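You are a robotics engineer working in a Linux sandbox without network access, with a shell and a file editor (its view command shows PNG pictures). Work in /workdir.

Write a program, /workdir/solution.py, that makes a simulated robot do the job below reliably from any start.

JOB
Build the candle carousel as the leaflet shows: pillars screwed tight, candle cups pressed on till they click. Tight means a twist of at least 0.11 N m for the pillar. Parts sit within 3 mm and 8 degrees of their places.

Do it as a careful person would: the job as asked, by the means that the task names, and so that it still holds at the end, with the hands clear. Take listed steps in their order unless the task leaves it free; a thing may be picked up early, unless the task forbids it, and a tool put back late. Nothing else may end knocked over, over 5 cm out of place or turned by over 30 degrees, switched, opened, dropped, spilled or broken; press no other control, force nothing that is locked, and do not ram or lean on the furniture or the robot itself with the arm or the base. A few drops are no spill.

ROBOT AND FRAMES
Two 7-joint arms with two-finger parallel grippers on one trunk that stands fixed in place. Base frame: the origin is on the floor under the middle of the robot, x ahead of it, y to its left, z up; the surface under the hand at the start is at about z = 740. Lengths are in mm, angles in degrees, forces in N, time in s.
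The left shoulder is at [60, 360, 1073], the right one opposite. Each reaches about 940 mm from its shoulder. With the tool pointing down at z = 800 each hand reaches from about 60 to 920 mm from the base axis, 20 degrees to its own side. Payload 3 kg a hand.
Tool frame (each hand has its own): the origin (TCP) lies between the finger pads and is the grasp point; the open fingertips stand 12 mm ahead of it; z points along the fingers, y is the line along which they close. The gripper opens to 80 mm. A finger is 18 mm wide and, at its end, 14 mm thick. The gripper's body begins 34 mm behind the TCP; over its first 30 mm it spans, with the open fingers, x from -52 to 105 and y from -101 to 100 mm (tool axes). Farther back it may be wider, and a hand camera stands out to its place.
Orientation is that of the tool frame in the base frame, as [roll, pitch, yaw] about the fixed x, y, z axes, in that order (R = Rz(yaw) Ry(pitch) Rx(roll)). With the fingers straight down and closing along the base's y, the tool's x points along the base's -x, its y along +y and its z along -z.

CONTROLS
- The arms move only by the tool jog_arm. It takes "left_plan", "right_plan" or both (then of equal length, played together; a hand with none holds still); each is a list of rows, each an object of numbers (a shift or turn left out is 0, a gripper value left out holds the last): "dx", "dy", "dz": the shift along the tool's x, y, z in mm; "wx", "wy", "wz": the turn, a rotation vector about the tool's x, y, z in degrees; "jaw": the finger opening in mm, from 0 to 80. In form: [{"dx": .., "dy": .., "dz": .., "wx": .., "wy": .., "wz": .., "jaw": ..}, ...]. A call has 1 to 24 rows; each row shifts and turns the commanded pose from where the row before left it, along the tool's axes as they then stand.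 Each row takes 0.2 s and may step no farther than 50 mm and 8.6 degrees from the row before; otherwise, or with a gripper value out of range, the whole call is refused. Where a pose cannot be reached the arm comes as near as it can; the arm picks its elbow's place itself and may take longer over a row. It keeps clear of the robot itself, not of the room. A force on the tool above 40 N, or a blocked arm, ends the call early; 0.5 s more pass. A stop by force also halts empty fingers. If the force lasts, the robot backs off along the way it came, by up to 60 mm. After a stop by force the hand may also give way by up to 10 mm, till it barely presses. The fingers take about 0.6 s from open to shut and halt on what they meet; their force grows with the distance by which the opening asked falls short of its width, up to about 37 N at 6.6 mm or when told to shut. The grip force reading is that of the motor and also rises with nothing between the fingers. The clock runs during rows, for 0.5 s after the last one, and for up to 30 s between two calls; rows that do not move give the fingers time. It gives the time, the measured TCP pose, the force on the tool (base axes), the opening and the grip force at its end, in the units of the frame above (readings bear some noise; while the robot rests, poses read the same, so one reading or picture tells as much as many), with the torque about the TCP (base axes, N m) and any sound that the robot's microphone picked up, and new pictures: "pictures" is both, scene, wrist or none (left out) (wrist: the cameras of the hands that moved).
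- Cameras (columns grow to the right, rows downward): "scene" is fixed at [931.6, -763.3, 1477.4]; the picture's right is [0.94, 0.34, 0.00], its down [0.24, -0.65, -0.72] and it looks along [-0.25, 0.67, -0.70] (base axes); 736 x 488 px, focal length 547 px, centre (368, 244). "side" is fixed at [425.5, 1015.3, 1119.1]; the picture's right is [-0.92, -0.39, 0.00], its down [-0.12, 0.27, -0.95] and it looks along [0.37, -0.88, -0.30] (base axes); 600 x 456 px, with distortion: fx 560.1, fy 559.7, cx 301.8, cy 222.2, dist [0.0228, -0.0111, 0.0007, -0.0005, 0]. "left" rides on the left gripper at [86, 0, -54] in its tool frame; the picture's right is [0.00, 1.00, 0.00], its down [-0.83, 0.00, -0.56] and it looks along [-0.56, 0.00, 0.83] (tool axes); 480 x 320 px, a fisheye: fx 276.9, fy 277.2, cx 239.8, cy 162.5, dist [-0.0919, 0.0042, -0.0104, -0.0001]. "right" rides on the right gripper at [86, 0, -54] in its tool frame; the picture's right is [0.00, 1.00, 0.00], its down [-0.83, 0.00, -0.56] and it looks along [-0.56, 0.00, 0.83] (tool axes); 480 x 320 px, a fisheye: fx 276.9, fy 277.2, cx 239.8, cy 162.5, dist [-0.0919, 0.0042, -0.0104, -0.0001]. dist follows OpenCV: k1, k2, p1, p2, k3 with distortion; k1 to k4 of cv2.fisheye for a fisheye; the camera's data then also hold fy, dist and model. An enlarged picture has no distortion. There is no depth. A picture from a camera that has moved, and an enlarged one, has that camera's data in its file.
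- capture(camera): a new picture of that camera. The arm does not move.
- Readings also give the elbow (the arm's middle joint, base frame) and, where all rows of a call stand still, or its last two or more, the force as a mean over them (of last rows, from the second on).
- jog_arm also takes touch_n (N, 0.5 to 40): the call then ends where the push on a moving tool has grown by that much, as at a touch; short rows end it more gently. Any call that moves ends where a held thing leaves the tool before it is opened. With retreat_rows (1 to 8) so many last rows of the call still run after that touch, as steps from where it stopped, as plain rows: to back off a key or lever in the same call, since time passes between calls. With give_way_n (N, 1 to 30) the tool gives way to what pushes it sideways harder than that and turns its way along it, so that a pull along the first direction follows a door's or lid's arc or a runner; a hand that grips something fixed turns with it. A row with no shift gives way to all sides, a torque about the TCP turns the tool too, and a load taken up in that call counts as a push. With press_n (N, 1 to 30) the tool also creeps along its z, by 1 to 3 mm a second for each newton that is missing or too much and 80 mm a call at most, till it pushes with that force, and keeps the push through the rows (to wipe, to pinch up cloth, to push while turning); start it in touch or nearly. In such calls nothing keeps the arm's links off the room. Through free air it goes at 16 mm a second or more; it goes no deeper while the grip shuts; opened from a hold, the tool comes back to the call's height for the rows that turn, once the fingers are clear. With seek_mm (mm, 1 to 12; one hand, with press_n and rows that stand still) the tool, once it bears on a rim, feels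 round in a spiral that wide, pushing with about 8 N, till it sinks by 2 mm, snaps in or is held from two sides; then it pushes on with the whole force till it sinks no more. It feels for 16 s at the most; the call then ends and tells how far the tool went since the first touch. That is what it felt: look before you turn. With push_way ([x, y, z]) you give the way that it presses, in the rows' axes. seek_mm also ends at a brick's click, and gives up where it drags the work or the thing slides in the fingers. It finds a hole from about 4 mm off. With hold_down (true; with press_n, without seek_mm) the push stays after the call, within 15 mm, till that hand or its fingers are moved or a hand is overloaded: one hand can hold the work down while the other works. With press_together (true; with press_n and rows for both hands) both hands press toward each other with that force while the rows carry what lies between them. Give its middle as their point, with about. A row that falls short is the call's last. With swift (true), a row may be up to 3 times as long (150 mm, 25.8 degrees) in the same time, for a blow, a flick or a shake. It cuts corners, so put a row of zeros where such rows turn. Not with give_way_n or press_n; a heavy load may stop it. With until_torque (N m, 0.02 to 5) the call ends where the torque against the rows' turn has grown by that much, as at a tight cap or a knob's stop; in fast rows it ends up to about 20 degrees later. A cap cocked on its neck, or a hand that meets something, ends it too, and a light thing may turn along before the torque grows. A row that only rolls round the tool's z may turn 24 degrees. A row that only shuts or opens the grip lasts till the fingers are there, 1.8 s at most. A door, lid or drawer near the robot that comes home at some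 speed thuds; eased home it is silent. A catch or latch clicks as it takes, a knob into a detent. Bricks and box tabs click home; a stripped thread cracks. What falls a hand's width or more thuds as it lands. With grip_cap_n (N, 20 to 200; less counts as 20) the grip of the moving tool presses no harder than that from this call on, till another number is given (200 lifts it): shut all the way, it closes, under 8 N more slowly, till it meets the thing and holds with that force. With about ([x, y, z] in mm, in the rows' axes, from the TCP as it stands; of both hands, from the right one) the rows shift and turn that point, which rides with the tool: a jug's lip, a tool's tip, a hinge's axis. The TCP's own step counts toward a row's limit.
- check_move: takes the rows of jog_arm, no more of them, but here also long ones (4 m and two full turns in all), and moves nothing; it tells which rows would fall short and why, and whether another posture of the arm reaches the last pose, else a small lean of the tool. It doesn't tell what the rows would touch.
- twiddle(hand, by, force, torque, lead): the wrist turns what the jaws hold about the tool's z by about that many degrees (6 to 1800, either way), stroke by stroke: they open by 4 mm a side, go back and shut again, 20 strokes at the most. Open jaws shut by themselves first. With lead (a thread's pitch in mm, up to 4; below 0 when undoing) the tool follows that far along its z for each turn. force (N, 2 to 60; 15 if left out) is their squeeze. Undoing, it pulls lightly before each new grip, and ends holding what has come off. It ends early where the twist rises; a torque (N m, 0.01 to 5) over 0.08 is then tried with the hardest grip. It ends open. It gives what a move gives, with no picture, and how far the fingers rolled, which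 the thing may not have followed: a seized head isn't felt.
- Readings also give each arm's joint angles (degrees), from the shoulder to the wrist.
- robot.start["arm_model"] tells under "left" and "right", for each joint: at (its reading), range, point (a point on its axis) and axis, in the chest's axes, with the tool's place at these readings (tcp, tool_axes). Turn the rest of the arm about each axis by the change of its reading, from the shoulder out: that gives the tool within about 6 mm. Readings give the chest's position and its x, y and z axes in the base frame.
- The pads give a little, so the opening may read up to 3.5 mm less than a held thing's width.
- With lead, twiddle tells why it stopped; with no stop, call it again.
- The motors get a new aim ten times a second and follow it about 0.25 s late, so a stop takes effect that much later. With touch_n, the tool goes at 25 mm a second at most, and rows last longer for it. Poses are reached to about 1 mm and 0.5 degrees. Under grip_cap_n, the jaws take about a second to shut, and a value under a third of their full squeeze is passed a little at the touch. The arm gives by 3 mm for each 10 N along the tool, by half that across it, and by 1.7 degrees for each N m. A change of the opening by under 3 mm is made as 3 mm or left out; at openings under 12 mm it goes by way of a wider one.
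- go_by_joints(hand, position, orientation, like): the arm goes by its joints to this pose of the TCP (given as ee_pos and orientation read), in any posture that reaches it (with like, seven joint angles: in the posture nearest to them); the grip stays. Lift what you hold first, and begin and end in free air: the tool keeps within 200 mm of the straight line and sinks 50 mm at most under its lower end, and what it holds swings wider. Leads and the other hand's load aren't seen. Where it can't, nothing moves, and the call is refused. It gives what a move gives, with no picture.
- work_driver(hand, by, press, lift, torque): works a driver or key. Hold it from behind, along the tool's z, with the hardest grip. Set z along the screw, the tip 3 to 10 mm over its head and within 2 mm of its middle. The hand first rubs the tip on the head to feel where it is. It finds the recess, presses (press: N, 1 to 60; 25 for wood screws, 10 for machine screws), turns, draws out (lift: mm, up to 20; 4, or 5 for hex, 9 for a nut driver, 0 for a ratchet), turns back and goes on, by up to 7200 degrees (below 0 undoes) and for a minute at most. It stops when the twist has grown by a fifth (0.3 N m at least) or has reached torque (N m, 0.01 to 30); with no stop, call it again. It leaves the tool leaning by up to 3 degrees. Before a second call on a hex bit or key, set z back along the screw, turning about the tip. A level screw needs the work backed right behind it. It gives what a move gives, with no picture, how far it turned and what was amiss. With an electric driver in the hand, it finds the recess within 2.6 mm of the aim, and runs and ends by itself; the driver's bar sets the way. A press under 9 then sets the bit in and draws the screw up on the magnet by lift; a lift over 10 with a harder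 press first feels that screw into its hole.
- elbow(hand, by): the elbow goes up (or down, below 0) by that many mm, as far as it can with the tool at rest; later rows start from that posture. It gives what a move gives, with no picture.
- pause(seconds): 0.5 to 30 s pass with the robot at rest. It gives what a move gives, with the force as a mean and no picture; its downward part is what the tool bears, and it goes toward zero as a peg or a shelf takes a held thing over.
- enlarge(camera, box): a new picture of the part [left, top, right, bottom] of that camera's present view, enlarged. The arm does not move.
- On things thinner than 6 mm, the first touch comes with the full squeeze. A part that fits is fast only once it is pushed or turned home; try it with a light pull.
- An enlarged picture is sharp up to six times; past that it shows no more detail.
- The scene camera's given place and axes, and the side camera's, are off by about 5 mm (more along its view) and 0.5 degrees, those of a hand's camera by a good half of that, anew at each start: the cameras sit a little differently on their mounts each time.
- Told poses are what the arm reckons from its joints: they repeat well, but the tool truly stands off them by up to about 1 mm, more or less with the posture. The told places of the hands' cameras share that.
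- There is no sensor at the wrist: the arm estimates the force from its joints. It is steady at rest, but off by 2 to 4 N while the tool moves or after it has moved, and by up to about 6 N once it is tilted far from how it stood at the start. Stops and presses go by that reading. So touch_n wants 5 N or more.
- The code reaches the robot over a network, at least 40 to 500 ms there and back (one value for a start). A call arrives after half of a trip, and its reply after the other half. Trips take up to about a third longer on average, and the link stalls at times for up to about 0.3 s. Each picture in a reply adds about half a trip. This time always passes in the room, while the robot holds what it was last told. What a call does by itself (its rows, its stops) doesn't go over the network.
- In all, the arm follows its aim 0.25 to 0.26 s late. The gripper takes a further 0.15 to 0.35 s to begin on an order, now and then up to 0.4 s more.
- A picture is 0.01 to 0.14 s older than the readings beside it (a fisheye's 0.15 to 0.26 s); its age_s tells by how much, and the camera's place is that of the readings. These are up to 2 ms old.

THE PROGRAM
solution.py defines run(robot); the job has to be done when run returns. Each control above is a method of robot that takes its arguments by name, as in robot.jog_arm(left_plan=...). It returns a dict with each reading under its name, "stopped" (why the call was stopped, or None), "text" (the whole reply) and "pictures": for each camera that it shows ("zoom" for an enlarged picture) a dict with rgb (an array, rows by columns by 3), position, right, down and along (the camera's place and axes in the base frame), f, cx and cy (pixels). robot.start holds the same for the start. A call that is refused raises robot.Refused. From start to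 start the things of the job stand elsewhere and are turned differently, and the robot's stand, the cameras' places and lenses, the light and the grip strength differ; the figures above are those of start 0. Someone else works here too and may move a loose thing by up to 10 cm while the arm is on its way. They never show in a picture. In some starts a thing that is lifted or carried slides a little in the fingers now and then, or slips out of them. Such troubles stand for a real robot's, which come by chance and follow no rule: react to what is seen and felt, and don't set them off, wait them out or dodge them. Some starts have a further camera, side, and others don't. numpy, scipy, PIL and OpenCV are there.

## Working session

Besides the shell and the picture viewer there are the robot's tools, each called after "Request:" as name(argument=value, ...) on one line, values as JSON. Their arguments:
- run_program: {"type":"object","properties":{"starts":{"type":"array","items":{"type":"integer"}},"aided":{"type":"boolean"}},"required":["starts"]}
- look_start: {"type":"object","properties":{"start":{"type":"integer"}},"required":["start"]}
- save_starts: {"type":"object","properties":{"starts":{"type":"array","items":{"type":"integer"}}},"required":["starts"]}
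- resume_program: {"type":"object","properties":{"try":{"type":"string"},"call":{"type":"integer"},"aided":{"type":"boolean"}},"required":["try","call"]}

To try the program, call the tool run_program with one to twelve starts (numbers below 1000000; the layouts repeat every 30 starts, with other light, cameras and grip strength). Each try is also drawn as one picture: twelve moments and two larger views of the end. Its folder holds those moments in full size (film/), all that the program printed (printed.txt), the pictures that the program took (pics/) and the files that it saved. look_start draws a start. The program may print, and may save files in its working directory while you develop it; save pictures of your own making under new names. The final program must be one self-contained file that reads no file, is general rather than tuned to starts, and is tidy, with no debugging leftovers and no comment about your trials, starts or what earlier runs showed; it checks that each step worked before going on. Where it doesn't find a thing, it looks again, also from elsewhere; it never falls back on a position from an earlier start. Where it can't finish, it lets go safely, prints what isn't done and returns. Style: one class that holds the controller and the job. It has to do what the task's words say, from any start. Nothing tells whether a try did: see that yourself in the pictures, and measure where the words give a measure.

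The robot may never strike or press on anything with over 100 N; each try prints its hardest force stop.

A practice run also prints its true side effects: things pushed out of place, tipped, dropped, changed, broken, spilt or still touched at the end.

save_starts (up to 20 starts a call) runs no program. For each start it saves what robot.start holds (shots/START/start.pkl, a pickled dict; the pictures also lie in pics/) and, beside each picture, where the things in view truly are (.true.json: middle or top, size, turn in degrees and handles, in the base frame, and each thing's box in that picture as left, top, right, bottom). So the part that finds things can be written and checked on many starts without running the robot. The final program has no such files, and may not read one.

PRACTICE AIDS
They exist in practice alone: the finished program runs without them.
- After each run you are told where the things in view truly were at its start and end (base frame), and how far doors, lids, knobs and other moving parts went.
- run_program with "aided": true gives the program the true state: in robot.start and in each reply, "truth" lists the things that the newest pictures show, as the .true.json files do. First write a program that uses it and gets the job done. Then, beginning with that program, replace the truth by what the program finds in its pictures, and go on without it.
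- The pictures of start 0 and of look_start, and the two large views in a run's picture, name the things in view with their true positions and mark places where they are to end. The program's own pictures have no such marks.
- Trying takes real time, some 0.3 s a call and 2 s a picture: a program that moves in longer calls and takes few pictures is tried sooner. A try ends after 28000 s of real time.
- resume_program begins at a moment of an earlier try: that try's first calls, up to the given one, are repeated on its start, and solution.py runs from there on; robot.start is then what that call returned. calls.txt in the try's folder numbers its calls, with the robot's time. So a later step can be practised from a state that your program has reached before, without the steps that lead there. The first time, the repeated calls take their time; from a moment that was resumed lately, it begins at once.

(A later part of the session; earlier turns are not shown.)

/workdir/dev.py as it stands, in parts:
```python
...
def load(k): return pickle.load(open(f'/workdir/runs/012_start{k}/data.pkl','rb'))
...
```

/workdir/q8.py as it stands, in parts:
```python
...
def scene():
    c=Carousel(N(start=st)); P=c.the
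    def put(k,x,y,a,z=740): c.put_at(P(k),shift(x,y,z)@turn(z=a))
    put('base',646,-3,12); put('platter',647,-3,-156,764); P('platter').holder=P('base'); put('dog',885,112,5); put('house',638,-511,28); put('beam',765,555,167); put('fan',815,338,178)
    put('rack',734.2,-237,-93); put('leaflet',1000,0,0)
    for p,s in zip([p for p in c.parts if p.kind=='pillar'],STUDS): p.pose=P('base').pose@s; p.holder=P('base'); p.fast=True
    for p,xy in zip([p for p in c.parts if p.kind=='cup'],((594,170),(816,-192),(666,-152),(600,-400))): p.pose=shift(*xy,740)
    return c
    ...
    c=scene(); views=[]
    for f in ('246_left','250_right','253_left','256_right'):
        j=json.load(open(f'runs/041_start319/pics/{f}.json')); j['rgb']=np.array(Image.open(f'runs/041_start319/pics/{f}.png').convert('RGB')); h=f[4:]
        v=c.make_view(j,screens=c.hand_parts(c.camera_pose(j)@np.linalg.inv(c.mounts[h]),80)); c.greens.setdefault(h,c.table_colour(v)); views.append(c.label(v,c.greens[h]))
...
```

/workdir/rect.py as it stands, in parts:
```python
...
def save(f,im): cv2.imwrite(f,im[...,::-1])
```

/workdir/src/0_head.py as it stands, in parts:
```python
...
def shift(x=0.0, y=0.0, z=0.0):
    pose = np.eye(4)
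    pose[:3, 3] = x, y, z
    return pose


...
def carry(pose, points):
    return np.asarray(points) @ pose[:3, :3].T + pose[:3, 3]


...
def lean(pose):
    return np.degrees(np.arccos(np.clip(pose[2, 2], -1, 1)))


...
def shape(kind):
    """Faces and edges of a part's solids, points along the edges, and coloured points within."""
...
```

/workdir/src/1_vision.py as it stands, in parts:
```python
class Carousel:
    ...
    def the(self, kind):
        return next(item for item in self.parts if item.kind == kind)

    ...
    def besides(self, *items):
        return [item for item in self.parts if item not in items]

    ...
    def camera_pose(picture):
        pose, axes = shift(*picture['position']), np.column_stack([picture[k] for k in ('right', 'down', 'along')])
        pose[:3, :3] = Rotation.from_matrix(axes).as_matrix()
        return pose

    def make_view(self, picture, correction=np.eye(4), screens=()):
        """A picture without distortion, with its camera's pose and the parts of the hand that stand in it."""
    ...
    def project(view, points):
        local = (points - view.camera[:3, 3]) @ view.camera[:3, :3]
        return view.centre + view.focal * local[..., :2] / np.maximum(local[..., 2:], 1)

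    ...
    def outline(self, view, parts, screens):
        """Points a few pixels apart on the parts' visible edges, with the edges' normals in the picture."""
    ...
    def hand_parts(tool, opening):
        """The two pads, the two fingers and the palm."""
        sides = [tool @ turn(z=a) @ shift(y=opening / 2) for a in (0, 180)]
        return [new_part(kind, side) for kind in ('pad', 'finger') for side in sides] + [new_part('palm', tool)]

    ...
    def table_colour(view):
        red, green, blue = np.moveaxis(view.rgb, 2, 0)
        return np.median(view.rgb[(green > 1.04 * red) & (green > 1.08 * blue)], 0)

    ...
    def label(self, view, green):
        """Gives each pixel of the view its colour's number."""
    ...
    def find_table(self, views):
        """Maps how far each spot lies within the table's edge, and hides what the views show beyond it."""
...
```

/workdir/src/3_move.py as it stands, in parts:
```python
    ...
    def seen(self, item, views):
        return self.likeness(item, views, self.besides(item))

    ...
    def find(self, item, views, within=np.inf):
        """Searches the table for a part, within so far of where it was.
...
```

```bash
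cd /workdir; cat src/1_vision.py
```

```text
class Carousel:
    """The controller and the job. A step that goes wrong raises RuntimeError, and is tried again after a new look."""

    def __init__(self, robot):
        self.robot, self.reading = robot, dict(robot.start)
        self.arms, self.chest = robot.start['arm_model'], shift(*robot.start['chest position'])
        self.lenses = {hand: robot.start['pictures'][hand] for hand in HANDS}
        self.aims = {hand: self.tool(hand) for hand in HANDS}
        self.mounts = {hand: np.linalg.inv(self.tool(hand)) @ self.camera_pose(self.lenses[hand]) for hand in HANDS}
        self.corrections = {hand: np.eye(4) for hand in HANDS}
        self.greens, self.surveys = {}, 0
        self.table, self.inland, self.site = 740, None, None
        self.active, self.held, self.grasp, self.origin = None, None, None, None
        self.opened, self.bare_tint = 80, 0.0
        self.parts = [new_part(kind, NOWHERE) for kind in KINDS]
        rack = self.the('rack')
        self.parts += [new_part(kind, rack.pose @ slot, rack)
                       for kind, slots in (('pillar', SPIKES), ('candle', HOLDERS)) for slot in slots]

    def the(self, kind):
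        return next(item for item in self.parts if item.kind == kind)

    def stack(self, item):
        """The part and all that stands on it."""
        return [item] + [upper for other in self.parts if other.holder is item for upper in self.stack(other)]

    def besides(self, *items):
        return [item for item in self.parts if item not in items]

    def put_at(self, item, pose):
        change = pose @ np.linalg.inv(item.pose)
        for other in self.stack(item):
            other.pose = change @ other.pose

    # ------------------------------------------------------------------ measuring by edges

    @staticmethod
    def fisheye(picture, rays):
        """Where rays, given in the camera's axes, meet a fisheye picture."""
        off_axis = np.linalg.norm(rays[..., :2], axis=-1, keepdims=True) + 1e-9
        angle = np.minimum(np.arctan2(off_axis, rays[..., 2:]), 1.25)
        bent = angle * np.polyval([*picture['dist'][::-1], 1], angle ** 2)
        return (picture['cx'], picture['cy']) + rays[..., :2] * bent / off_axis * (picture['f'], picture['fy'])

    @staticmethod
    def camera_pose(picture):
        pose, axes = shift(*picture['position']), np.column_stack([picture[k] for k in ('right', 'down', 'along')])
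        pose[:3, :3] = Rotation.from_matrix(axes).as_matrix()
        return pose

    def make_view(self, picture, correction=np.eye(4), screens=()):
        """A picture without distortion, with its camera's pose and the parts of the hand that stand in it."""
        rgb, focal = np.asarray(picture['rgb'], np.float32), picture['f']
        centre = np.array([picture['cx'], picture['cy']]) - 0.5
        if picture.get('model') == 'fisheye':
            focal, centre = 330, np.array([450.0, 280.0])
            rays = np.dstack([*np.meshgrid(np.arange(900) - centre[0], np.arange(560) - centre[1]),
                              np.full((560, 900), focal)])
            rgb = self.sample(rgb, self.fisheye(picture, rays) - 0.5)
        smooth = cv2.GaussianBlur(rgb, (0, 0), 0.9)
        light = cv2.GaussianBlur(rgb.mean(2), (0, 0), 6)[..., None] + 25
        gx = cv2.Sobel(smooth, cv2.CV_32F, 1, 0, scale=1 / 8) / light
        gy = cv2.Sobel(smooth, cv2.CV_32F, 0, 1, scale=1 / 8) / light
        tensor = np.dstack([(gx * gx - gy * gy).sum(2), 2 * (gx * gy).sum(2)])
        return SimpleNamespace(
            camera=self.camera_pose(picture) @ correction, focal=focal, centre=centre, screens=list(screens),
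            rgb=rgb, slopes=(gx, gy), grain=tensor / (np.linalg.norm(tensor, axis=2, keepdims=True) + 0.05 ** 2))

    @staticmethod
    def project(view, points):
        local = (points - view.camera[:3, 3]) @ view.camera[:3, :3]
        return view.centre + view.focal * local[..., :2] / np.maximum(local[..., 2:], 1)

    @staticmethod
    def in_frame(view, pixels, margin=3):
        return ((pixels > margin) & (pixels < np.array(view.rgb.shape[1::-1]) - 1 - margin)).all(-1)

    @staticmethod
    def sample(image, pixels):
        pixels = np.asarray(pixels, np.float32)
        return cv2.remap(image, pixels[..., 0], pixels[..., 1], cv2.INTER_LINEAR)

    @staticmethod
    def entries(item, eye, points):
        """For each point and each solid of the part: how far along the way from the eye it is entered, if at all."""
        form, inverse = shape(item.kind), np.linalg.inv(item.pose)
        normals, offsets = form.planes[:, :3].T, form.planes[:, 3] + 0.12
        start, end = (np.float32(carry(inverse, p) @ normals + offsets) for p in (eye, points))
        cut = start / np.where(np.abs(start - end) < 1e-6, 1e-6, start - end)
        enter = np.maximum.reduceat(np.where(start > 0, np.where(end > 0, 2, cut), 0), form.firsts, 1)
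        leave = np.minimum.reduceat(np.where((start <= 0) & (end > 0), cut, 1), form.firsts, 1)
        return np.where(enter < leave, enter, np.inf)

    def in_sight(self, view, points, screens):
        """Which points the camera sees past the given parts."""
        seen = np.ones(len(points), bool)
        eye = view.camera[:3, 3]
        rays = points - eye
        for screen in screens:
            form = shape(screen.kind)
            middle = carry(screen.pose, form.middle) - eye
            nearest = rays * np.clip(rays @ middle / (rays * rays).sum(1), 0, 1)[:, None]
            near = np.flatnonzero(seen & (np.linalg.norm(nearest - middle, axis=1) < form.radius))
            if len(near):
                seen[near] = np.isinf(self.entries(screen, eye, points[near])).all(1)
        return seen

    def outline(self, view, parts, screens):
        """Points a few pixels apart on the parts' visible edges, with the edges' normals in the picture."""
        edges = []
        for item in parts:
            form = shape(item.kind)
            eye = carry(np.linalg.inv(item.pose), view.camera[:3, 3])
            facing = (form.sides[..., :3] @ eye + form.sides[..., 3] > 0).sum(1)
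            edges.append(carry(item.pose, form.edges[(facing == 1) | (facing == 2) & form.sharp]))
        edges = np.concatenate(edges)
        ends = self.project(view, edges)
        along = ends[:, 1] - ends[:, 0]
        lengths = np.minimum(np.linalg.norm(along, axis=1), 1500) + 1e-6
        reach = np.cumsum(lengths)
        marks = np.arange(1, reach[-1], np.clip(reach[-1] / 500, 2, 5))
        k = np.searchsorted(reach, marks)
        points = edges[k, 1] + (edges[k, 0] - edges[k, 1]) * ((reach[k] - marks) / lengths[k])[:, None]
        normals = along[k, ::-1] * (1, -1) / (np.linalg.norm(along[k], axis=1, keepdims=True) + 1e-9)
        keep = np.flatnonzero(self.in_frame(view, self.project(view, points)))
        keep = keep[self.in_sight(view, points[keep], [*parts, *screens, *view.screens])]
        return points[keep], normals[keep]

    def traces(self, views, parts, screens, frame, spread, focus):
        """For each view the outline's pixels and normals, how the pixels follow each freedom, and their weights.

        Edges that run in a rare direction weigh more, so that a long part's sides don't outvote its ends.
        """
        result = []
        for view in views:
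            points, normals = self.outline(view, parts, screens)
            if focus:
                wanted = focus(carry(np.linalg.inv(parts[0].pose), points))
                points, normals = points[wanted], normals[wanted]
            if len(points) > 8:
                pixels = self.project(view, points)
                nudged = [carry(self.displacement(frame, step), points) for step in np.diag(spread) * 0.01]
                follow = np.stack([(self.project(view, p) - pixels) * 100 for p in nudged], -1)
                weights = ((normals @ normals[::4].T) ** 8 + 0.02).mean(1) ** -0.6
                result.append((view, pixels, normals, follow, weights / weights.mean()))
        return result

    @staticmethod
    def displacement(frame, step):
        return frame @ shift(*step[:3]) @ turn(*step[3:]) @ np.linalg.inv(frame)

    def search_edges(self, traces, tries):
        """The step, in units of the spread, that lays the outlines best on the pictures' edges."""
        random = np.random.default_rng(0)
        sweep = max(np.sqrt((follow ** 2).sum((1, 2)).mean()) for *_, follow, _ in traces)
        best, width = np.zeros((1, 6)), 1.0
        while True:
            steps = best[random.integers(len(best), size=tries)] + random.uniform(-width, width, (tries, 6))
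            steps[:len(best)] = best
            scores = np.zeros(tries)
            for view, pixels, normals, follow, weights in traces:
                few = slice(None, None, 1 + len(pixels) // 300)
                grain = cv2.GaussianBlur(view.grain, (0, 0), max(0.8, sweep * width / 14))
                found = self.sample(grain, pixels[few] + np.einsum('nij,sj->sni', follow[few], steps, optimize=True))
                doubled = np.c_[normals[:, 0] ** 2 - normals[:, 1] ** 2, 2 * normals.prod(1)] * weights[:, None]
                scores += found.reshape(tries, -1) @ doubled[few].ravel().astype(np.float32) * few.step
            best = steps[np.argsort(-scores)[:12]]
            if sweep * width < 12:
                return best[0]
            width, tries = width / 3, max(tries // 2, 200)

    def nearest_edges(self, view, pixels, normals, width):
        """How far along its normal each pixel lies from an edge of the picture, and how clear that edge is."""
        offsets = np.arange(-3 * width - 1, 3 * width + 1.1, 0.5)
        line = pixels[:, None] + offsets[:, None] * normals[:, None]
        gx, gy = (self.sample(slope, line) for slope in view.slopes)
        nx, ny = normals.T[..., None, None]
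        across, along = (np.linalg.norm(g, axis=2) for g in (gx * nx + gy * ny, gx * ny - gy * nx))
        before, here, after = across[:, :-2], across[:, 1:-1], across[:, 2:]
        clear = np.maximum(here - 1.5 * along[:, 1:-1], 0) * ((here >= before) & (here > after))
        clear = clear ** 2 / (clear ** 2 + 0.03 ** 2)
        k = (np.arange(len(pixels)), np.argmax(clear * np.exp(-0.5 * (offsets[1:-1] / width / 1.5) ** 2), 1))
        peak = 0.25 * (after[k] - before[k]) / np.maximum(2 * here[k] - before[k] - after[k], 1e-6)
        return offsets[1:-1][k[1]] + np.clip(peak, -0.5, 0.5), clear[k]

    def fit(self, parts, views, spread, screens, frame, tries=1500, focus=None):
        """Moves the parts as one till their outline lies on the pictures' edges.

        The spread gives the shifts and turns, in the frame's axes, by which they may be off. The focus tells which
        points, in the first part's frame, count. Returns the share of the outline that found an edge.
        """
        spread, origins = np.array(spread, float), [item.pose for item in parts]
        step, support = np.zeros(6), 0.0
        for widths in ((), (3, 2.5, 2), (1.5, 1.2, 1.2)):
            traces = self.traces(views, parts, screens, frame, spread, focus)
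            if not traces:
                return 0.0
            change = self.search_edges(traces, tries) if tries and not widths else np.zeros(6)
            for width in widths:
                matrix, vector, found = 4 * np.eye(6), -4 * (step + change), []
                for view, pixels, normals, follow, weights in traces:
                    gaps, clear = self.nearest_edges(view, pixels + follow @ change, normals, width)
                    found.append(weights * clear / (1 + (gaps / width) ** 2) ** 2)
                    rows = np.einsum('ni,nij->nj', normals, follow)
                    matrix += 0.3 * (rows.T * found[-1]) @ rows
                    vector += 0.3 * (rows.T * found[-1]) @ gaps
                change += np.linalg.solve(matrix, vector)
                support = np.concatenate(found).mean()
            step += change * (spread > 0)
            for item, origin in zip(parts, origins):
                item.pose = self.displacement(frame, step * spread) @ origin
        return support

    @staticmethod
    def hand_parts(tool, opening):
        """The two pads, the two fingers and the palm."""
        sides = [tool @ turn(z=a) @ shift(y=opening / 2) for a in (0, 180)]
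        return [new_part(kind, side) for kind in ('pad', 'finger') for side in sides] + [new_part('palm', tool)]

    # ------------------------------------------------------------------ finding by colours

    @staticmethod
    def table_colour(view):
        red, green, blue = np.moveaxis(view.rgb, 2, 0)
        return np.median(view.rgb[(green > 1.04 * red) & (green > 1.08 * blue)], 0)

    def silhouette(self, view, parts, grow=0):
        """The pixels that the parts cover."""
        mask = np.zeros(view.rgb.shape[:2], np.uint8)
        for item in parts:
            for dots in shape(item.kind).dots:
                points = carry(item.pose, dots)
                points = points[(points - view.camera[:3, 3]) @ view.camera[:3, 2] > 10]
                if len(points):
                    cv2.fillConvexPoly(mask, cv2.convexHull(self.project(view, points).round().astype(np.int32)), 1)
        return cv2.dilate(mask, np.ones((2 * grow + 1,) * 2, np.uint8)) > 0

    def label(self, view, green):
        """Gives each pixel of the view its colour's number."""
        logs = np.log(cv2.GaussianBlur(view.rgb, (0, 0), 0.7) + 4) - np.log(green + 4)
        tint = np.dstack([logs[..., 0] - logs[..., 1], logs[..., 2] - logs[..., 1], logs.mean(2)])
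        gaps = []
        for first, last, scatter in COLOURS.values():
            offset, stretch = (tint - first) / scatter, np.subtract(last, first) / scatter
            along = np.clip(offset @ stretch / (stretch @ stretch), 0, 1)
            gaps.append(np.linalg.norm(offset - along[..., None] * stretch, axis=2))
        view.labels = np.argmin([*gaps, np.full_like(gaps[0], 3.2)], 0).astype(np.uint8)
        view.labels[self.silhouette(view, view.screens, 3) | (view.rgb.max(2) < 4)] = HIDDEN
        return view

    @staticmethod
    def merits(kind, colour):
        """What a pixel of each colour counts where this colour of the part is expected."""
        names = list(COLOURS)
        merit = np.full(HIDDEN + 1, -0.3, np.float32)
        merit[[names.index(c) for c, _ in SOLIDS[kind] if c in names]] = 0.4
        if colour == 'red':
            merit[names.index('brown')] = 0.6
        merit[[0, names.index(colour) if colour in names else OTHER, HIDDEN]] = -1, 1, 0
        return np.float32([0.1] + [-1] * OTHER + [0]) if colour == 'table' else merit

    def likeness(self, item, views, screens):
        """How well the pictures bear the part's colours where it is thought to be: -1 to 1, and 0 if unseen."""
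        points = carry(item.pose, [point for colour, point in shape(item.kind).inner if colour != 'table'])
        merits = np.array([self.merits(item.kind, colour) for colour, _ in SOLIDS[item.kind]])
        total, number = 0.0, 0.25 * len(points)
        for view in views:
            seen = points[self.in_frame(view, self.project(view, points)) & self.in_sight(view, points, screens)]
            found = view.labels[tuple(self.project(view, seen).round().astype(int).T[::-1])]
            total += merits[self.entries(item, view.camera[:3, 3], seen).argmin(1), found].sum()
            number += (found != HIDDEN).sum()
        return total / number

    @staticmethod
    def plan_view(view, labels, z):
        """A view's labels laid on the plane at height z, on every second cell of the table's map."""
        cells = np.array([[0, 2 * CELL, CORNER[0]], [2 * CELL, 0, CORNER[1]], [0, 0, z]])
        cells[:, 2] -= view.camera[:3, 3]
        lens = np.array([[view.focal, 0, view.centre[0]], [0, view.focal, view.centre[1]], [0, 0, 1]])
        return cv2.warpPerspective(labels, lens @ view.camera[:3, :3].T @ cells, (EXTENT[0] // 2, EXTENT[1] // 2),
                                   flags=cv2.WARP_INVERSE_MAP | cv2.INTER_NEAREST, borderValue=HIDDEN)

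    def find_table(self, views):
        """Maps how far each spot lies within the table's edge, and hides what the views show beyond it."""
        green = np.any([self.plan_view(view, view.labels, self.table) == 0 for view in views], 0)
        green = cv2.morphologyEx(np.uint8(green), cv2.MORPH_OPEN, np.ones((9, 9), np.uint8))
        top = np.zeros_like(green)
        cv2.fillConvexPoly(top, cv2.convexHull(cv2.findNonZero(green)), 1)
        self.inland = cv2.distanceTransform(top, cv2.DIST_L2, 5) * 2 * CELL
        cells = np.argwhere(self.inland > 8)
        points = np.c_[CORNER + 2 * CELL * cells, np.full(len(cells), self.table)]
        for view in views:
            mask = np.zeros_like(view.labels)
            cv2.fillConvexPoly(mask, cv2.convexHull(self.project(view, points).astype(np.int32)), 1)
            view.labels[mask == 0] = HIDDEN

    def search(self, stack, poses, views, known, region):
        """Slides a stack in each of these poses over a region; returns the pose in which its colours fit best."""
        marks = [(item.kind, colour, carry(np.linalg.inv(stack[0].pose) @ item.pose, point))
                 for item in stack for colour, point in shape(item.kind).inner][::1 + len(stack) // 2]
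        labels = [np.where(self.silhouette(view, known, 2), HIDDEN, view.labels) for view in views]

        @lru_cache(None)
        def evidence(kind, colour, level):
            merit = np.resize(np.int16(self.merits(kind, colour) * 10), 256)
            table = np.dstack([merit, np.int16(merit != 0) * 10])
            layers = sum(cv2.LUT(cv2.merge([self.plan_view(view, seen, level)] * 2), table)
                         for view, seen in zip(views, labels))
            return np.pad(layers, ((100, 100), (100, 100), (0, 0)))

        best, (rows, columns) = (-1, None), self.inland.shape
        for pose in poses:
            sums = np.zeros((rows, columns, 2), np.int16)
            for kind, colour, point in marks:
                x, y, z = carry(pose, point)
                i, j = 100 + round(x / 2 / CELL), 100 + round(y / 2 / CELL)
                sums += evidence(kind, colour, 4 * round(z / 4))[i:i + rows, j:j + columns]
            scores = sums[..., 0] / (sums[..., 1] + np.float32(6 * len(marks))) * region
            scores = cv2.GaussianBlur(scores, (0, 0), 0.8)
            if scores.max() > best[0]:
                spot = CORNER + 2 * CELL * np.array(np.unravel_index(scores.argmax(), scores.shape))
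                best = scores.max(), shift(*spot) @ pose
        return best[1]
```

```bash
cd /workdir; cat src/0_head.py; cat m_drop.py; cat mk.py; cat final.sh
```

```text
"""Builds the candle carousel in the order of its leaflet.

Lengths are in mm, angles in degrees, poses are 4 x 4 matrices in the base frame.
Every part is a set of convex solids with its origin under the middle of its foot.
The same solids serve to find a part by its colours, to measure it by its edges
and to keep the hands clear of it.
"""
from contextlib import suppress
from functools import lru_cache
from itertools import count, product
from types import SimpleNamespace

import cv2
import numpy as np
from scipy.ndimage import maximum_filter1d
from scipy.signal import argrelmin
from scipy.spatial import ConvexHull
from scipy.spatial.transform import Rotation


def shift(x=0.0, y=0.0, z=0.0):
    pose = np.eye(4)
    pose[:3, 3] = x, y, z
    return pose


def turn(x=0.0, y=0.0, z=0.0):
    pose = np.eye(4)
    pose[:3, :3] = Rotation.from_rotvec([x, y, z], degrees=True).as_matrix()
    return pose


def polar(radius, angle, z=0.0):
    return shift(radius * np.cos(np.radians(angle)), radius * np.sin(np.radians(angle)), z)


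def pointing(azimuth, tilt=0.0):
    """A hand whose camera is on the side of the azimuth, with its fingers tilted toward that side."""
    return turn(z=azimuth) @ turn(y=-tilt) @ turn(x=180)


def carry(pose, points):
    return np.asarray(points) @ pose[:3, :3].T + pose[:3, 3]


def heading(pose):
    return np.degrees(np.arctan2(pose[1, 0], pose[0, 0]))


def lean(pose):
    return np.degrees(np.arccos(np.clip(pose[2, 2], -1, 1)))


def wrap(angle, period=360):
    return (angle + period / 2) % period - period / 2


def lathe(*profile, at=np.eye(4)):
    """Corners of a round solid from (radius, height) pairs."""
    angles = np.linspace(0, 2 * np.pi, 64 if profile[0][0] > 30 else 24, endpoint=False)
    grow = 1 + (np.pi / len(angles)) ** 2 / 6
    return carry(at, [(grow * r * np.cos(a), grow * r * np.sin(a), z) for r, z in profile for a in angles])


def mouth(radius, z, at=np.eye(4)):
    """The rim of a hole, as a thin disc."""
    return lathe((radius, z - 0.3), (radius, z), at=at)


def prism(half_width, *side):
    """Corners of a solid from its (x, z) side view."""
    return np.array([(x, y, z) for x, z in side for y in (-half_width, half_width)], float)


def box(xs, ys, zs):
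    return np.array(list(product(xs, ys, zs)), float)


STUDS = [polar(70, a, 20) for a in (0, 180)]
PEGS = [polar(88, a, 20) for a in (45, 135, 315, 225)]
RINGS = {'tree': polar(34, 150, 6), 'house': polar(34, 30, 6), 'dog': polar(34, 270, 6)}
HOLDERS = [shift(x, 0, 8) for x in (-112, -70, -28, 14)]
SPIKES = [shift(x, 0, 8) for x in (62, 112)]
FOOT = ('pale', lathe((11, 0), (11, 8)))
BLADE = carry(shift(z=15) @ turn(x=31), [(x, s * y, z) for x, y in ((14, 4.5), (78, 17), (85, 9))
                                         for s in (-1, 1) for z in (-1, 1)])
SOLIDS = {
    'base': [('brown', lathe((110, 0), (110, 17), (107, 20))), ('brass', lathe((12, 20), (12, 24))),
             ('steel', lathe((4, 24), (4, 40), (2, 43)))]
            + [('steel', lathe((3, 0), (3, 12), at=p)) for p in STUDS]
            + [('brass', lathe((3, 0), (3, 6.2), (2, 7.4), at=p)) for p in PEGS],
    'pillar': [('pale', lathe((11, 0), (11, 15), (7.5, 20))),
               ('pale', lathe((7.5, 20), (9.5, 30), (9.5, 105), (7, 113))),
               ('pale', lathe((7, 113), (11, 119), (11, 125))), ('pale', lathe((4, 125), (4, 140), (2, 143)))],
    'platter': [('white', lathe((50, 0), (50, 6))), ('pale', lathe((9, 6), (9, 31), (4, 38))),
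                ('brass', lathe((4, 38), (4, 167), (2, 170)))]
               + [('white', s) for p in RINGS.values() for s in (lathe((15, 0), (15, 6), at=p), mouth(13.4, 6, p))],
    'ring': [('white', lathe((15, 0), (15, 6))), ('white', mouth(13.4, 6))],
    'tree': [FOOT, ('green', lathe((12, 11), (7, 23.5))), ('green', lathe((11, 23.5), (6, 36))),
             ('green', lathe((9, 36), (0.7, 52)))],
    'house': [FOOT, ('red', prism(9, (-10, 8), (10, 8), (10, 31), (0, 41.3), (-10, 31))),
              ('white', prism(10.6, (-12.8, 30), (-11.5, 28.7), (0, 41), (0, 43))),
              ('white', prism(10.6, (12.8, 30), (11.5, 28.7), (0, 41), (0, 43))),
              ('black', prism(9.3, (-5, 8.5), (5, 8.5), (5, 20), (0, 24), (-5, 20)))],
    'dog': [FOOT, ('brown', prism(7, (-10, 8), (9, 8), (8, 33.5), (-1.5, 33.5), (-11, 16))),
            ('brown', prism(7, (-2, 34), (9, 33.5), (15, 37), (15, 41.5), (8.4, 47), (-2, 47))),
            ('red', box((-2, 9), (-7.4, 7.4), (30.5, 33.5))), ('black', box((-1.7, 4), (-8.2, 8.2), (34.4, 46.2)))],
    'cup': [('brass', lathe((11, 0), (11, 7.3))), ('brass', lathe((11, 7.3), (15, 9.4), (15, 11.4))),
            ('brass', lathe((10.5, 11.4), (10.5, 28))), ('brass', mouth(8.2, 28))],
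    'candle': [('red', lathe((6.5, 0), (6.5, 70), (2, 76))), ('white', lathe((0.6, 76), (0.6, 83)))],
    'beam': [('brown', box((-85, 85), (-11, 11), (0, 12))), ('brown', mouth(5.25, 12))]
            + [('brown', mouth(4.75, 12, shift(x))) for x in (-70, 70)],
    'fan': [('pale', lathe((15, 0), (15, 25), (8, 29))), ('red', lathe((8, 29), (8, 47), (5, 50)))]
           + [('pale', carry(turn(z=a), BLADE)) for a in range(0, 360, 45)],
    'rack': [('pale', box((-134, 134), (-24, 24), (0, 8)))]
            + [('pale', lathe((2.3, 0), (2.3, 12), at=p)) for p in SPIKES]
            + [('pale', s) for p in HOLDERS for s in (lathe((12, 0), (12, 18), at=p), mouth(7.5, 18, p))],
    'leaflet': [('white', prism(212, (0, 0), (148, 260), (149, 259), (1, 0))),
                ('white', box((2, 190), (-212, 212), (0, 1)))],
    'pad': [('black', np.r_[box((-8.8, 8.8), (0, 9.5), (-5.5, 9.7)), box((-6, 6), (0, 9.5), (12,))])],
    'finger': [('steel', box((-8.8, 8.8), (9.8, 14), (-5.5, 12))),
               ('steel', np.r_[box((-8.5, 8.5), (7.6, 14), (-5.6,)), box((-11, 11), (14, 26), (-23, -36))])],
    'palm': [('white', np.r_[box((-21, 21), (-100, 100), (-34,)), box((-32, 32), (-100, 100), (-100, -75))])],
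    'wrist': [('black', box((-52, -30), (-15, 15), (-85, -43))),
              ('black', carry(shift(93, 0, -66) @ turn(y=-34), box((-14, 14), (-14, 14), (-14, 14)))),
              ('black', prism(10, (28, -101), (28, -84), (82, -63), (88, -82))),
              ('white', lathe((46, -195), (46, -100))), ('black', box((-30, 30), (-104, 104), (-145, -85)))],
}
# Each colour is a stretch in (log red/green, log blue/green, log brightness) against the table's, and its scatter.
COLOURS = {
    'table': ((0, 0, 0.15), (0, -0.03, -0.7), (0.06, 0.08, 0.3)),
    'white': ((0.23, 0.15, 0.8), (0.23, 0.12, 0.1), (0.06, 0.07, 0.3)),
    'pale': ((0.32, -0.03, 0.5), (0.45, -0.35, -0.2), (0.05, 0.08, 0.3)),
    'brown': ((0.45, 0.05, 0.05), (0.8, -0.55, -1.0), (0.08, 0.1, 0.4)),
    'brass': ((0.35, -0.6, 0), (0.75, -2.2, -1.5), (0.15, 0.18, 0.8)),
    'green': ((-0.3, -0.35, -0.6), (-0.62, -0.58, -0.9), (0.1, 0.15, 0.6)),
    'red': ((1.05, -0.1, -0.4), (1.7, -0.1, -1.0), (0.13, 0.25, 0.6)),
}
OTHER, HIDDEN = len(COLOURS), len(COLOURS) + 1
KINDS = ('leaflet', 'base', 'platter', 'fan', 'rack', 'beam', 'cup', 'cup', 'cup', 'cup', 'tree', 'house', 'dog')
# The turns at which a part is looked for, and the turn after which its outline repeats.
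TURNS = dict(leaflet=range(-42, 43, 6), fan=range(0, 45, 5), rack=range(0, 360, 5), beam=range(0, 180, 6),
             house=(0, 60, 120), dog=range(0, 360, 60))
PERIODS = dict(base=180, platter=120, fan=45, house=180, dog=360)
# The ways to hold each part: (height, azimuth, tilt, offset toward the azimuth). The rough ones only serve to set
# it down somewhere handier. SAME_AFTER gives the turn that makes no difference to a part that isn't round.
SQUARE = [(25, a, t, 0) for t in (0, -15, -30, -36, 15, 30) for a in range(0, 360, 90)]
GRASPS = {
    'base': [(38, 0, t, 0) for t in (0, -10, -20, -30)],
    'pillar': [(117, 0, t, 0) for t in (0, -10, -20)],
    'platter': [(148, 0, 0, 0)] + [(152, 0, t, 0) for t in (-10, -20)],
    'tree': [(24, 0, t, 0) for t in (0, -15, -30, -36)],
    'house': [way for way in SQUARE if way[1] < 180],
    'dog': SQUARE,
    'cup': [(26, 0, 0, 0)] + [(26.5, 0, t, 0) for t in (-10, -20, -30, 15, 30)],
    'candle': [(55, 0, t, 0) for t in (0, -10)] + [(58, 0, t, 0) for t in (-20, -30, 15, 30)],
    'beam': [(14, 0, 0, x) for x in (-36, 36)],
    'fan': [(43, 0, 0, 0)] + [(44.5, 0, t, 0) for t in (-10, -20)],
}
STRETCHED = [(25, 0, t, 0) for t in (20, 33, 43)] + [(26, 0, 43, x) for x in (-5, -9)]
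ASKEW = [(h, a, t, x) for h, _, t, x in [(25, 0, 0, 0), *STRETCHED] for a in range(0, 360, 15)]
ROUGH = dict(tree=STRETCHED, cup=[(27.5, 0, 43, x) for x in (0, -5, -9)], dog=ASKEW,
             house=[way for way in ASKEW if way[1] < 180],
             fan=[(45, 0, -32, 2), (45, 0, 33, -2), (46, 0, 43, -4), (46, 0, 43, -8)], candle=[(62, 0, -42, 2)],
             pillar=[(121, 0, -35, 0)], platter=[(158, 0, -35, 0)],
             beam=[(18, 0, t, x) for t in (0, 20, 33, 43) for x in (0, -72)])
SAME_AFTER = dict(beam=180, house=180, dog=360)
# Where along its axis a part that has fallen over is taken: the dog by its foot, where no pad can wedge.
WAISTS = dict(pillar=118, candle=58, tree=23, house=23, dog=16, cup=19, platter=100)
# The radius and the height of the carousel's tops, on which a dropped part may land.
DECKS = dict(base=(110, 20), platter=(50, 6))
# How deep each part goes into or over its seat, how high it may stop and still have entered, and how wide it is held.
DEPTHS = dict(pillar=12, platter=19, tree=6, house=6, dog=6, cup=8, candle=18, beam=49, fan=18)
ENTERED = dict(pillar=7, platter=6, tree=3, house=3, dog=3, cup=5, candle=6, beam=4, fan=6)
WIDTHS = dict(base=8, pillar=22, platter=8, tree=24, house=26, dog=22, cup=24, candle=13, beam=22, fan=16)
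# Shifts, toward the hand's camera and across, for one try after another at a seat.
PECKS = ((0, 0), (-1.3, 0), (1.3, 0), (-2.6, 0), (0, 1.2), (0, -1.2), (2.6, 0))
TIGHT = 0.115
HANDS = dict(left=1, right=-1)
NOWHERE = shift(x=-1000)
MARGINS = (1.5, 3, 4.5, 7.5, 12)
CELL, CORNER, EXTENT = 1.5, np.array([390.0, -825.0]), (1100, 580)


@lru_cache(None)
def shape(kind):
    """Faces and edges of a part's solids, points along the edges, and coloured points within."""
    planes, firsts, edges, sides, dots, inner = [], [], [], [], [], []
    hulls = [ConvexHull(corners) for _, corners in SOLIDS[kind]]
    random = np.random.default_rng(0)
    for (colour, corners), hull in zip(SOLIDS[kind], hulls):
        first_edge = len(edges)
        firsts.append(sum(map(len, planes)))
        planes.append(np.unique(hull.equations.round(4), axis=0))
        for face, others in enumerate(hull.neighbors):
            for k, other in enumerate(others):
                if other > face and hull.equations[face, :3] @ hull.equations[other, :3] < 0.9999:
                    edges.append(corners[np.delete(hull.simplices[face], k)])
                    sides.append(hull.equations[[face, other]])
        lines = [np.linspace(a, b, 2 + int(np.linalg.norm(b - a) / 4)) for a, b in edges[first_edge:]]
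        dots.append(np.concatenate(lines))
        if colour in COLOURS:
            number = int(150 * hull.area / sum(h.area for h in hulls))
            mixed = random.beta(0.5, 0.5, (number, 1))
            points = mixed * random.choice(dots[-1], number) + (1 - mixed) * random.choice(dots[-1], number)
            inner += [(colour, p) for p in 0.85 * points + 0.15 * corners.mean(0)]
    corners, sides = np.concatenate([c for _, c in SOLIDS[kind]]), np.array(sides)
    middle = (corners.min(0) + corners.max(0)) / 2
    if kind in ('house', 'dog', 'tree', 'cup'):
        inner += [('table', p) for p in lathe((28, 0), (32, 0))]
    return SimpleNamespace(planes=np.concatenate(planes), firsts=firsts, edges=np.array(edges), sides=sides,
                           sharp=(sides[:, 0, :3] * sides[:, 1, :3]).sum(1) < 0.88, corners=corners,
                           dots=dots, inner=inner, middle=middle, radius=np.linalg.norm(corners - middle, axis=1).max())


@lru_cache(None)
def skin(kind):
    """Points about 5 mm apart all over a part's surface."""
    points = list(shape(kind).dots)
    for _, corners in SOLIDS[kind]:
        planes = ConvexHull(corners).equations
        grid = box(*(np.arange(low, high, 5) for low, high in zip(corners.min(0), corners.max(0))))
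        gaps = grid @ planes[:, :3].T + planes[:, 3]
        points.append((grid - planes[gaps.argmax(1), :3] * gaps.max(1)[:, None])[abs(gaps.max(1) + 2.5) < 2.6])
    points = np.concatenate(points)
    return points[np.unique((points / 4).round(), axis=0, return_index=True)[1]]


def resting(kind, attitude):
    """The pose in which a part, turned like this, rests on z = 0 with its middle over the origin."""
    form = shape(kind)
    return shift(*-carry(attitude, form.middle)[:2], -carry(attitude, form.corners)[:, 2].min()) @ attitude


def fallen_poses(kind):
    """The ways in which a part comes to rest when it has fallen over, each in all its turns."""
    centre = np.mean([point for colour, point in shape(kind).inner if colour != 'table'], 0)
    for face in range(0, 360, 90 if kind in SAME_AFTER else 360):
        poses = np.array([resting(kind, turn(y=slant) @ turn(z=face)) for slant in range(55, 120)])
        for lying in poses[argrelmin(poses[:, 2] @ (*centre, 1))]:
            yield [turn(z=angle) @ lying for angle in range(0, 360, 6 if shape(kind).radius > 35 else 15)]
    if kind == 'cup':
        yield [resting(kind, turn(y=180))]


def corners_of(item):
    return carry(item.pose, shape(item.kind).corners)


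def new_part(kind, pose, holder=None, serials=count()):
    """A thing in the room. Its holder is the part that it stands in or on, if that isn't the table."""
    return SimpleNamespace(serial=next(serials), kind=kind, pose=pose, holder=holder,
                           fast=False, doubtful=False, shaken=False)


def main(c):
    b=[t for t in c.robot.truth if t['name']=='carousel base'][0]['centre']
    G={(673,-16):[('tree',45),('house',45),('dog',45)],(757,-40):[('candle',0),('pillar',0),('candle',14)],(762,10):[('platter',0),('fan',0),('beam',0),('pillar',14)],(719,140):[('dog',-32),('cup',45),('platter',40)]}
    todo=G[min(G,key=lambda p:np.hypot(p[0]-b[0],p[1]-b[1]))]
    c.survey(); c.site=c.choose_site()
    for kind,tilt in todo:
        c.snapshot('drop'+kind)
        maps=c.relief(c.parts)
        opts=[(c.plan(i,i.pose),i) for i in c.parts if i.kind==kind and lean(i.pose)<45]
        plan,item=max(opts,key=lambda o:o[0].score)
        if plan.score<=0: c.say('no plan',kind); continue
        try:
            c.pick(item,plan,27); h=c.active
            if tilt: c.move(h,[shift(z=8)@c.aims[h]@turn(y=tilt)])
            c.jaws(h,c.opened); c.jaws(h,0); c.measure_held(c.held_view())
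        except RuntimeError as e: c.say('!!!!!',e); c.let_go()
        for _ in range(5):
            c.snapshot('work')
            try:
                c.survey(); fallen=[i for i in c.parts if lean(i.pose)>45]
                c.say('TRUE',[(t['name'][-9:],t['centre'],t['tilt']) for t in c.robot.truth if t['tilt']>5])
                if not fallen: break
                c.stand_up(fallen[0])
            except RuntimeError as e: c.say('!!!!!',e); c.let_go()
import sys,glob,pickle,base64,zlib
from types import SimpleNamespace
import numpy as np
# mk.py main.py [try call] 
src=''.join(open(f).read() for f in sorted(glob.glob('/workdir/src/[0-8]_*.py')))+open('/workdir/src/9_dev.py').read()
st,call='',0
if len(sys.argv)>3:
    call=int(sys.argv[3]); L=pickle.load(open(f'/workdir/runs/{sys.argv[2]}/log.pkl','rb'))
    if call in L['states']: st=L['states'][call]
    else:
        d=pickle.loads(zlib.decompress(L['states'][max(k for k in L['states'] if k<call)]))
        e=[e for e in L['log'] if e['views'][-1]['call']==call][-1]; P={p.serial:p for p in d['parts']}; tag=e['views'][-1]
        for n,k,p,h,f in e["parts"]: P[n].pose=p; P[n].holder=P.get(h); P[n].fast=f
        P[e['item']].pose=e['after']; d['active']=tag['hand']; d['aims'][tag['hand']]=tag['tool']; d['held']=P.get(e['held'])
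        if d['held']: d['grasp']=np.linalg.inv(d['held'].pose)@tag['tool']
        st=zlib.compress(pickle.dumps(d))
    st=base64.b64encode(st).decode()
open('/workdir/solution.py','w').write(src+f'STATE,CALL,TAIL={st!r},{call},2500\n'+open(sys.argv[1]).read())
#!/bin/bash
cd /workdir; { cat src/[0-4]_*.py | sed -e :a -e '/^\n*$/{$d;N;ba' -e '}'; printf '\n\ndef run(robot):\n    Carousel(robot).run()\n'; } > solution.py
python3 -c "import solution"; wc -l solution.py; awk 'length>120{print FNR": "$0}' solution.py; tail -8 solution.py
```

```bash
cd /workdir; ./final.sh | head -3; cat > q9.py <<'E'
from q8 import *
c=scene(); views=[]
for f in ('246_left','250_right','253_left','256_right'):
    j=json.load(open(f'runs/041_start319/pics/{f}.json')); j['rgb']=np.array(Image.open(f'runs/041_start319/pics/{f}.png').convert('RGB')); h=f[4:]
    v=c.make_view(j,screens=c.hand_parts(c.camera_pose(j)@np.linalg.inv(c.mounts[h]),80)); c.greens.setdefault(h,c.table_colour(v)); views.append(c.label(v,c.greens[h]))
c.find_table(views); t=c.the('tree'); t.pose=shift(568,-201,740); t.shaken=t.doubtful=True
ob=c.best_pose; R=[]
def bp(*a):
    r=ob(*a); R.append(r); return r
c.best_pose=bp
try: c.find(t,views)
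except Exception as e: print(e)
for r in R:
    t.pose=r[1]; print(r[0],c.seen(t,views),[round(c.seen(t,[v]),2) for v in views],carry(r[1],shape('tree').middle).round(1),lean(r[1]))
pal=np.array([[0,160,0],[255,255,255],[230,200,140],[120,60,20],[220,180,0],[0,70,0],[220,0,0],[120,120,255],[0,0,0]],np.uint8)
rows=[]
for v in views:
    p=c.project(v,carry(t.pose,shape('tree').middle)).astype(int); im=np.uint8(v.rgb).copy()
    x,y=np.clip(p,(50,50),(850,510))
    a=cv2.resize(im[y-50:y+50,x-50:x+50],None,fx=3,fy=3,interpolation=cv2.INTER_CUBIC); b=cv2.resize(pal[v.labels][y-50:y+50,x-50:x+50],None,fx=3,fy=3,interpolation=0)
    pts,_=c.outline(v,[t],c.besides(t))
    for q in c.project(v,pts): cv2.circle(b,tuple(((q-(x-50,y-50)+.5)*3).astype(int)),1,(255,0,255),-1)
    rows.append(np.vstack([a,b]))
Image.fromarray(np.hstack(rows)).save('pics/q9.png')
E
python3 q9.py
```

```text
1669 solution.py
                self.park(hand)
        undone = [f'place a {kind}' for kind, _, _ in self.empty_seats()]
the tree is not to be seen
0.33668308677299774 0.1656976855078409 [np.float64(0.17), np.float64(0.0), np.float64(0.0), np.float64(0.0)] [1175.   220.4  750.8] 95.0
0.40032766156637345 0.2446043165467626 [np.float64(0.16), np.float64(0.09), np.float64(0.25), np.float64(0.31)] [662.   28.  780.8] 95.0
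```

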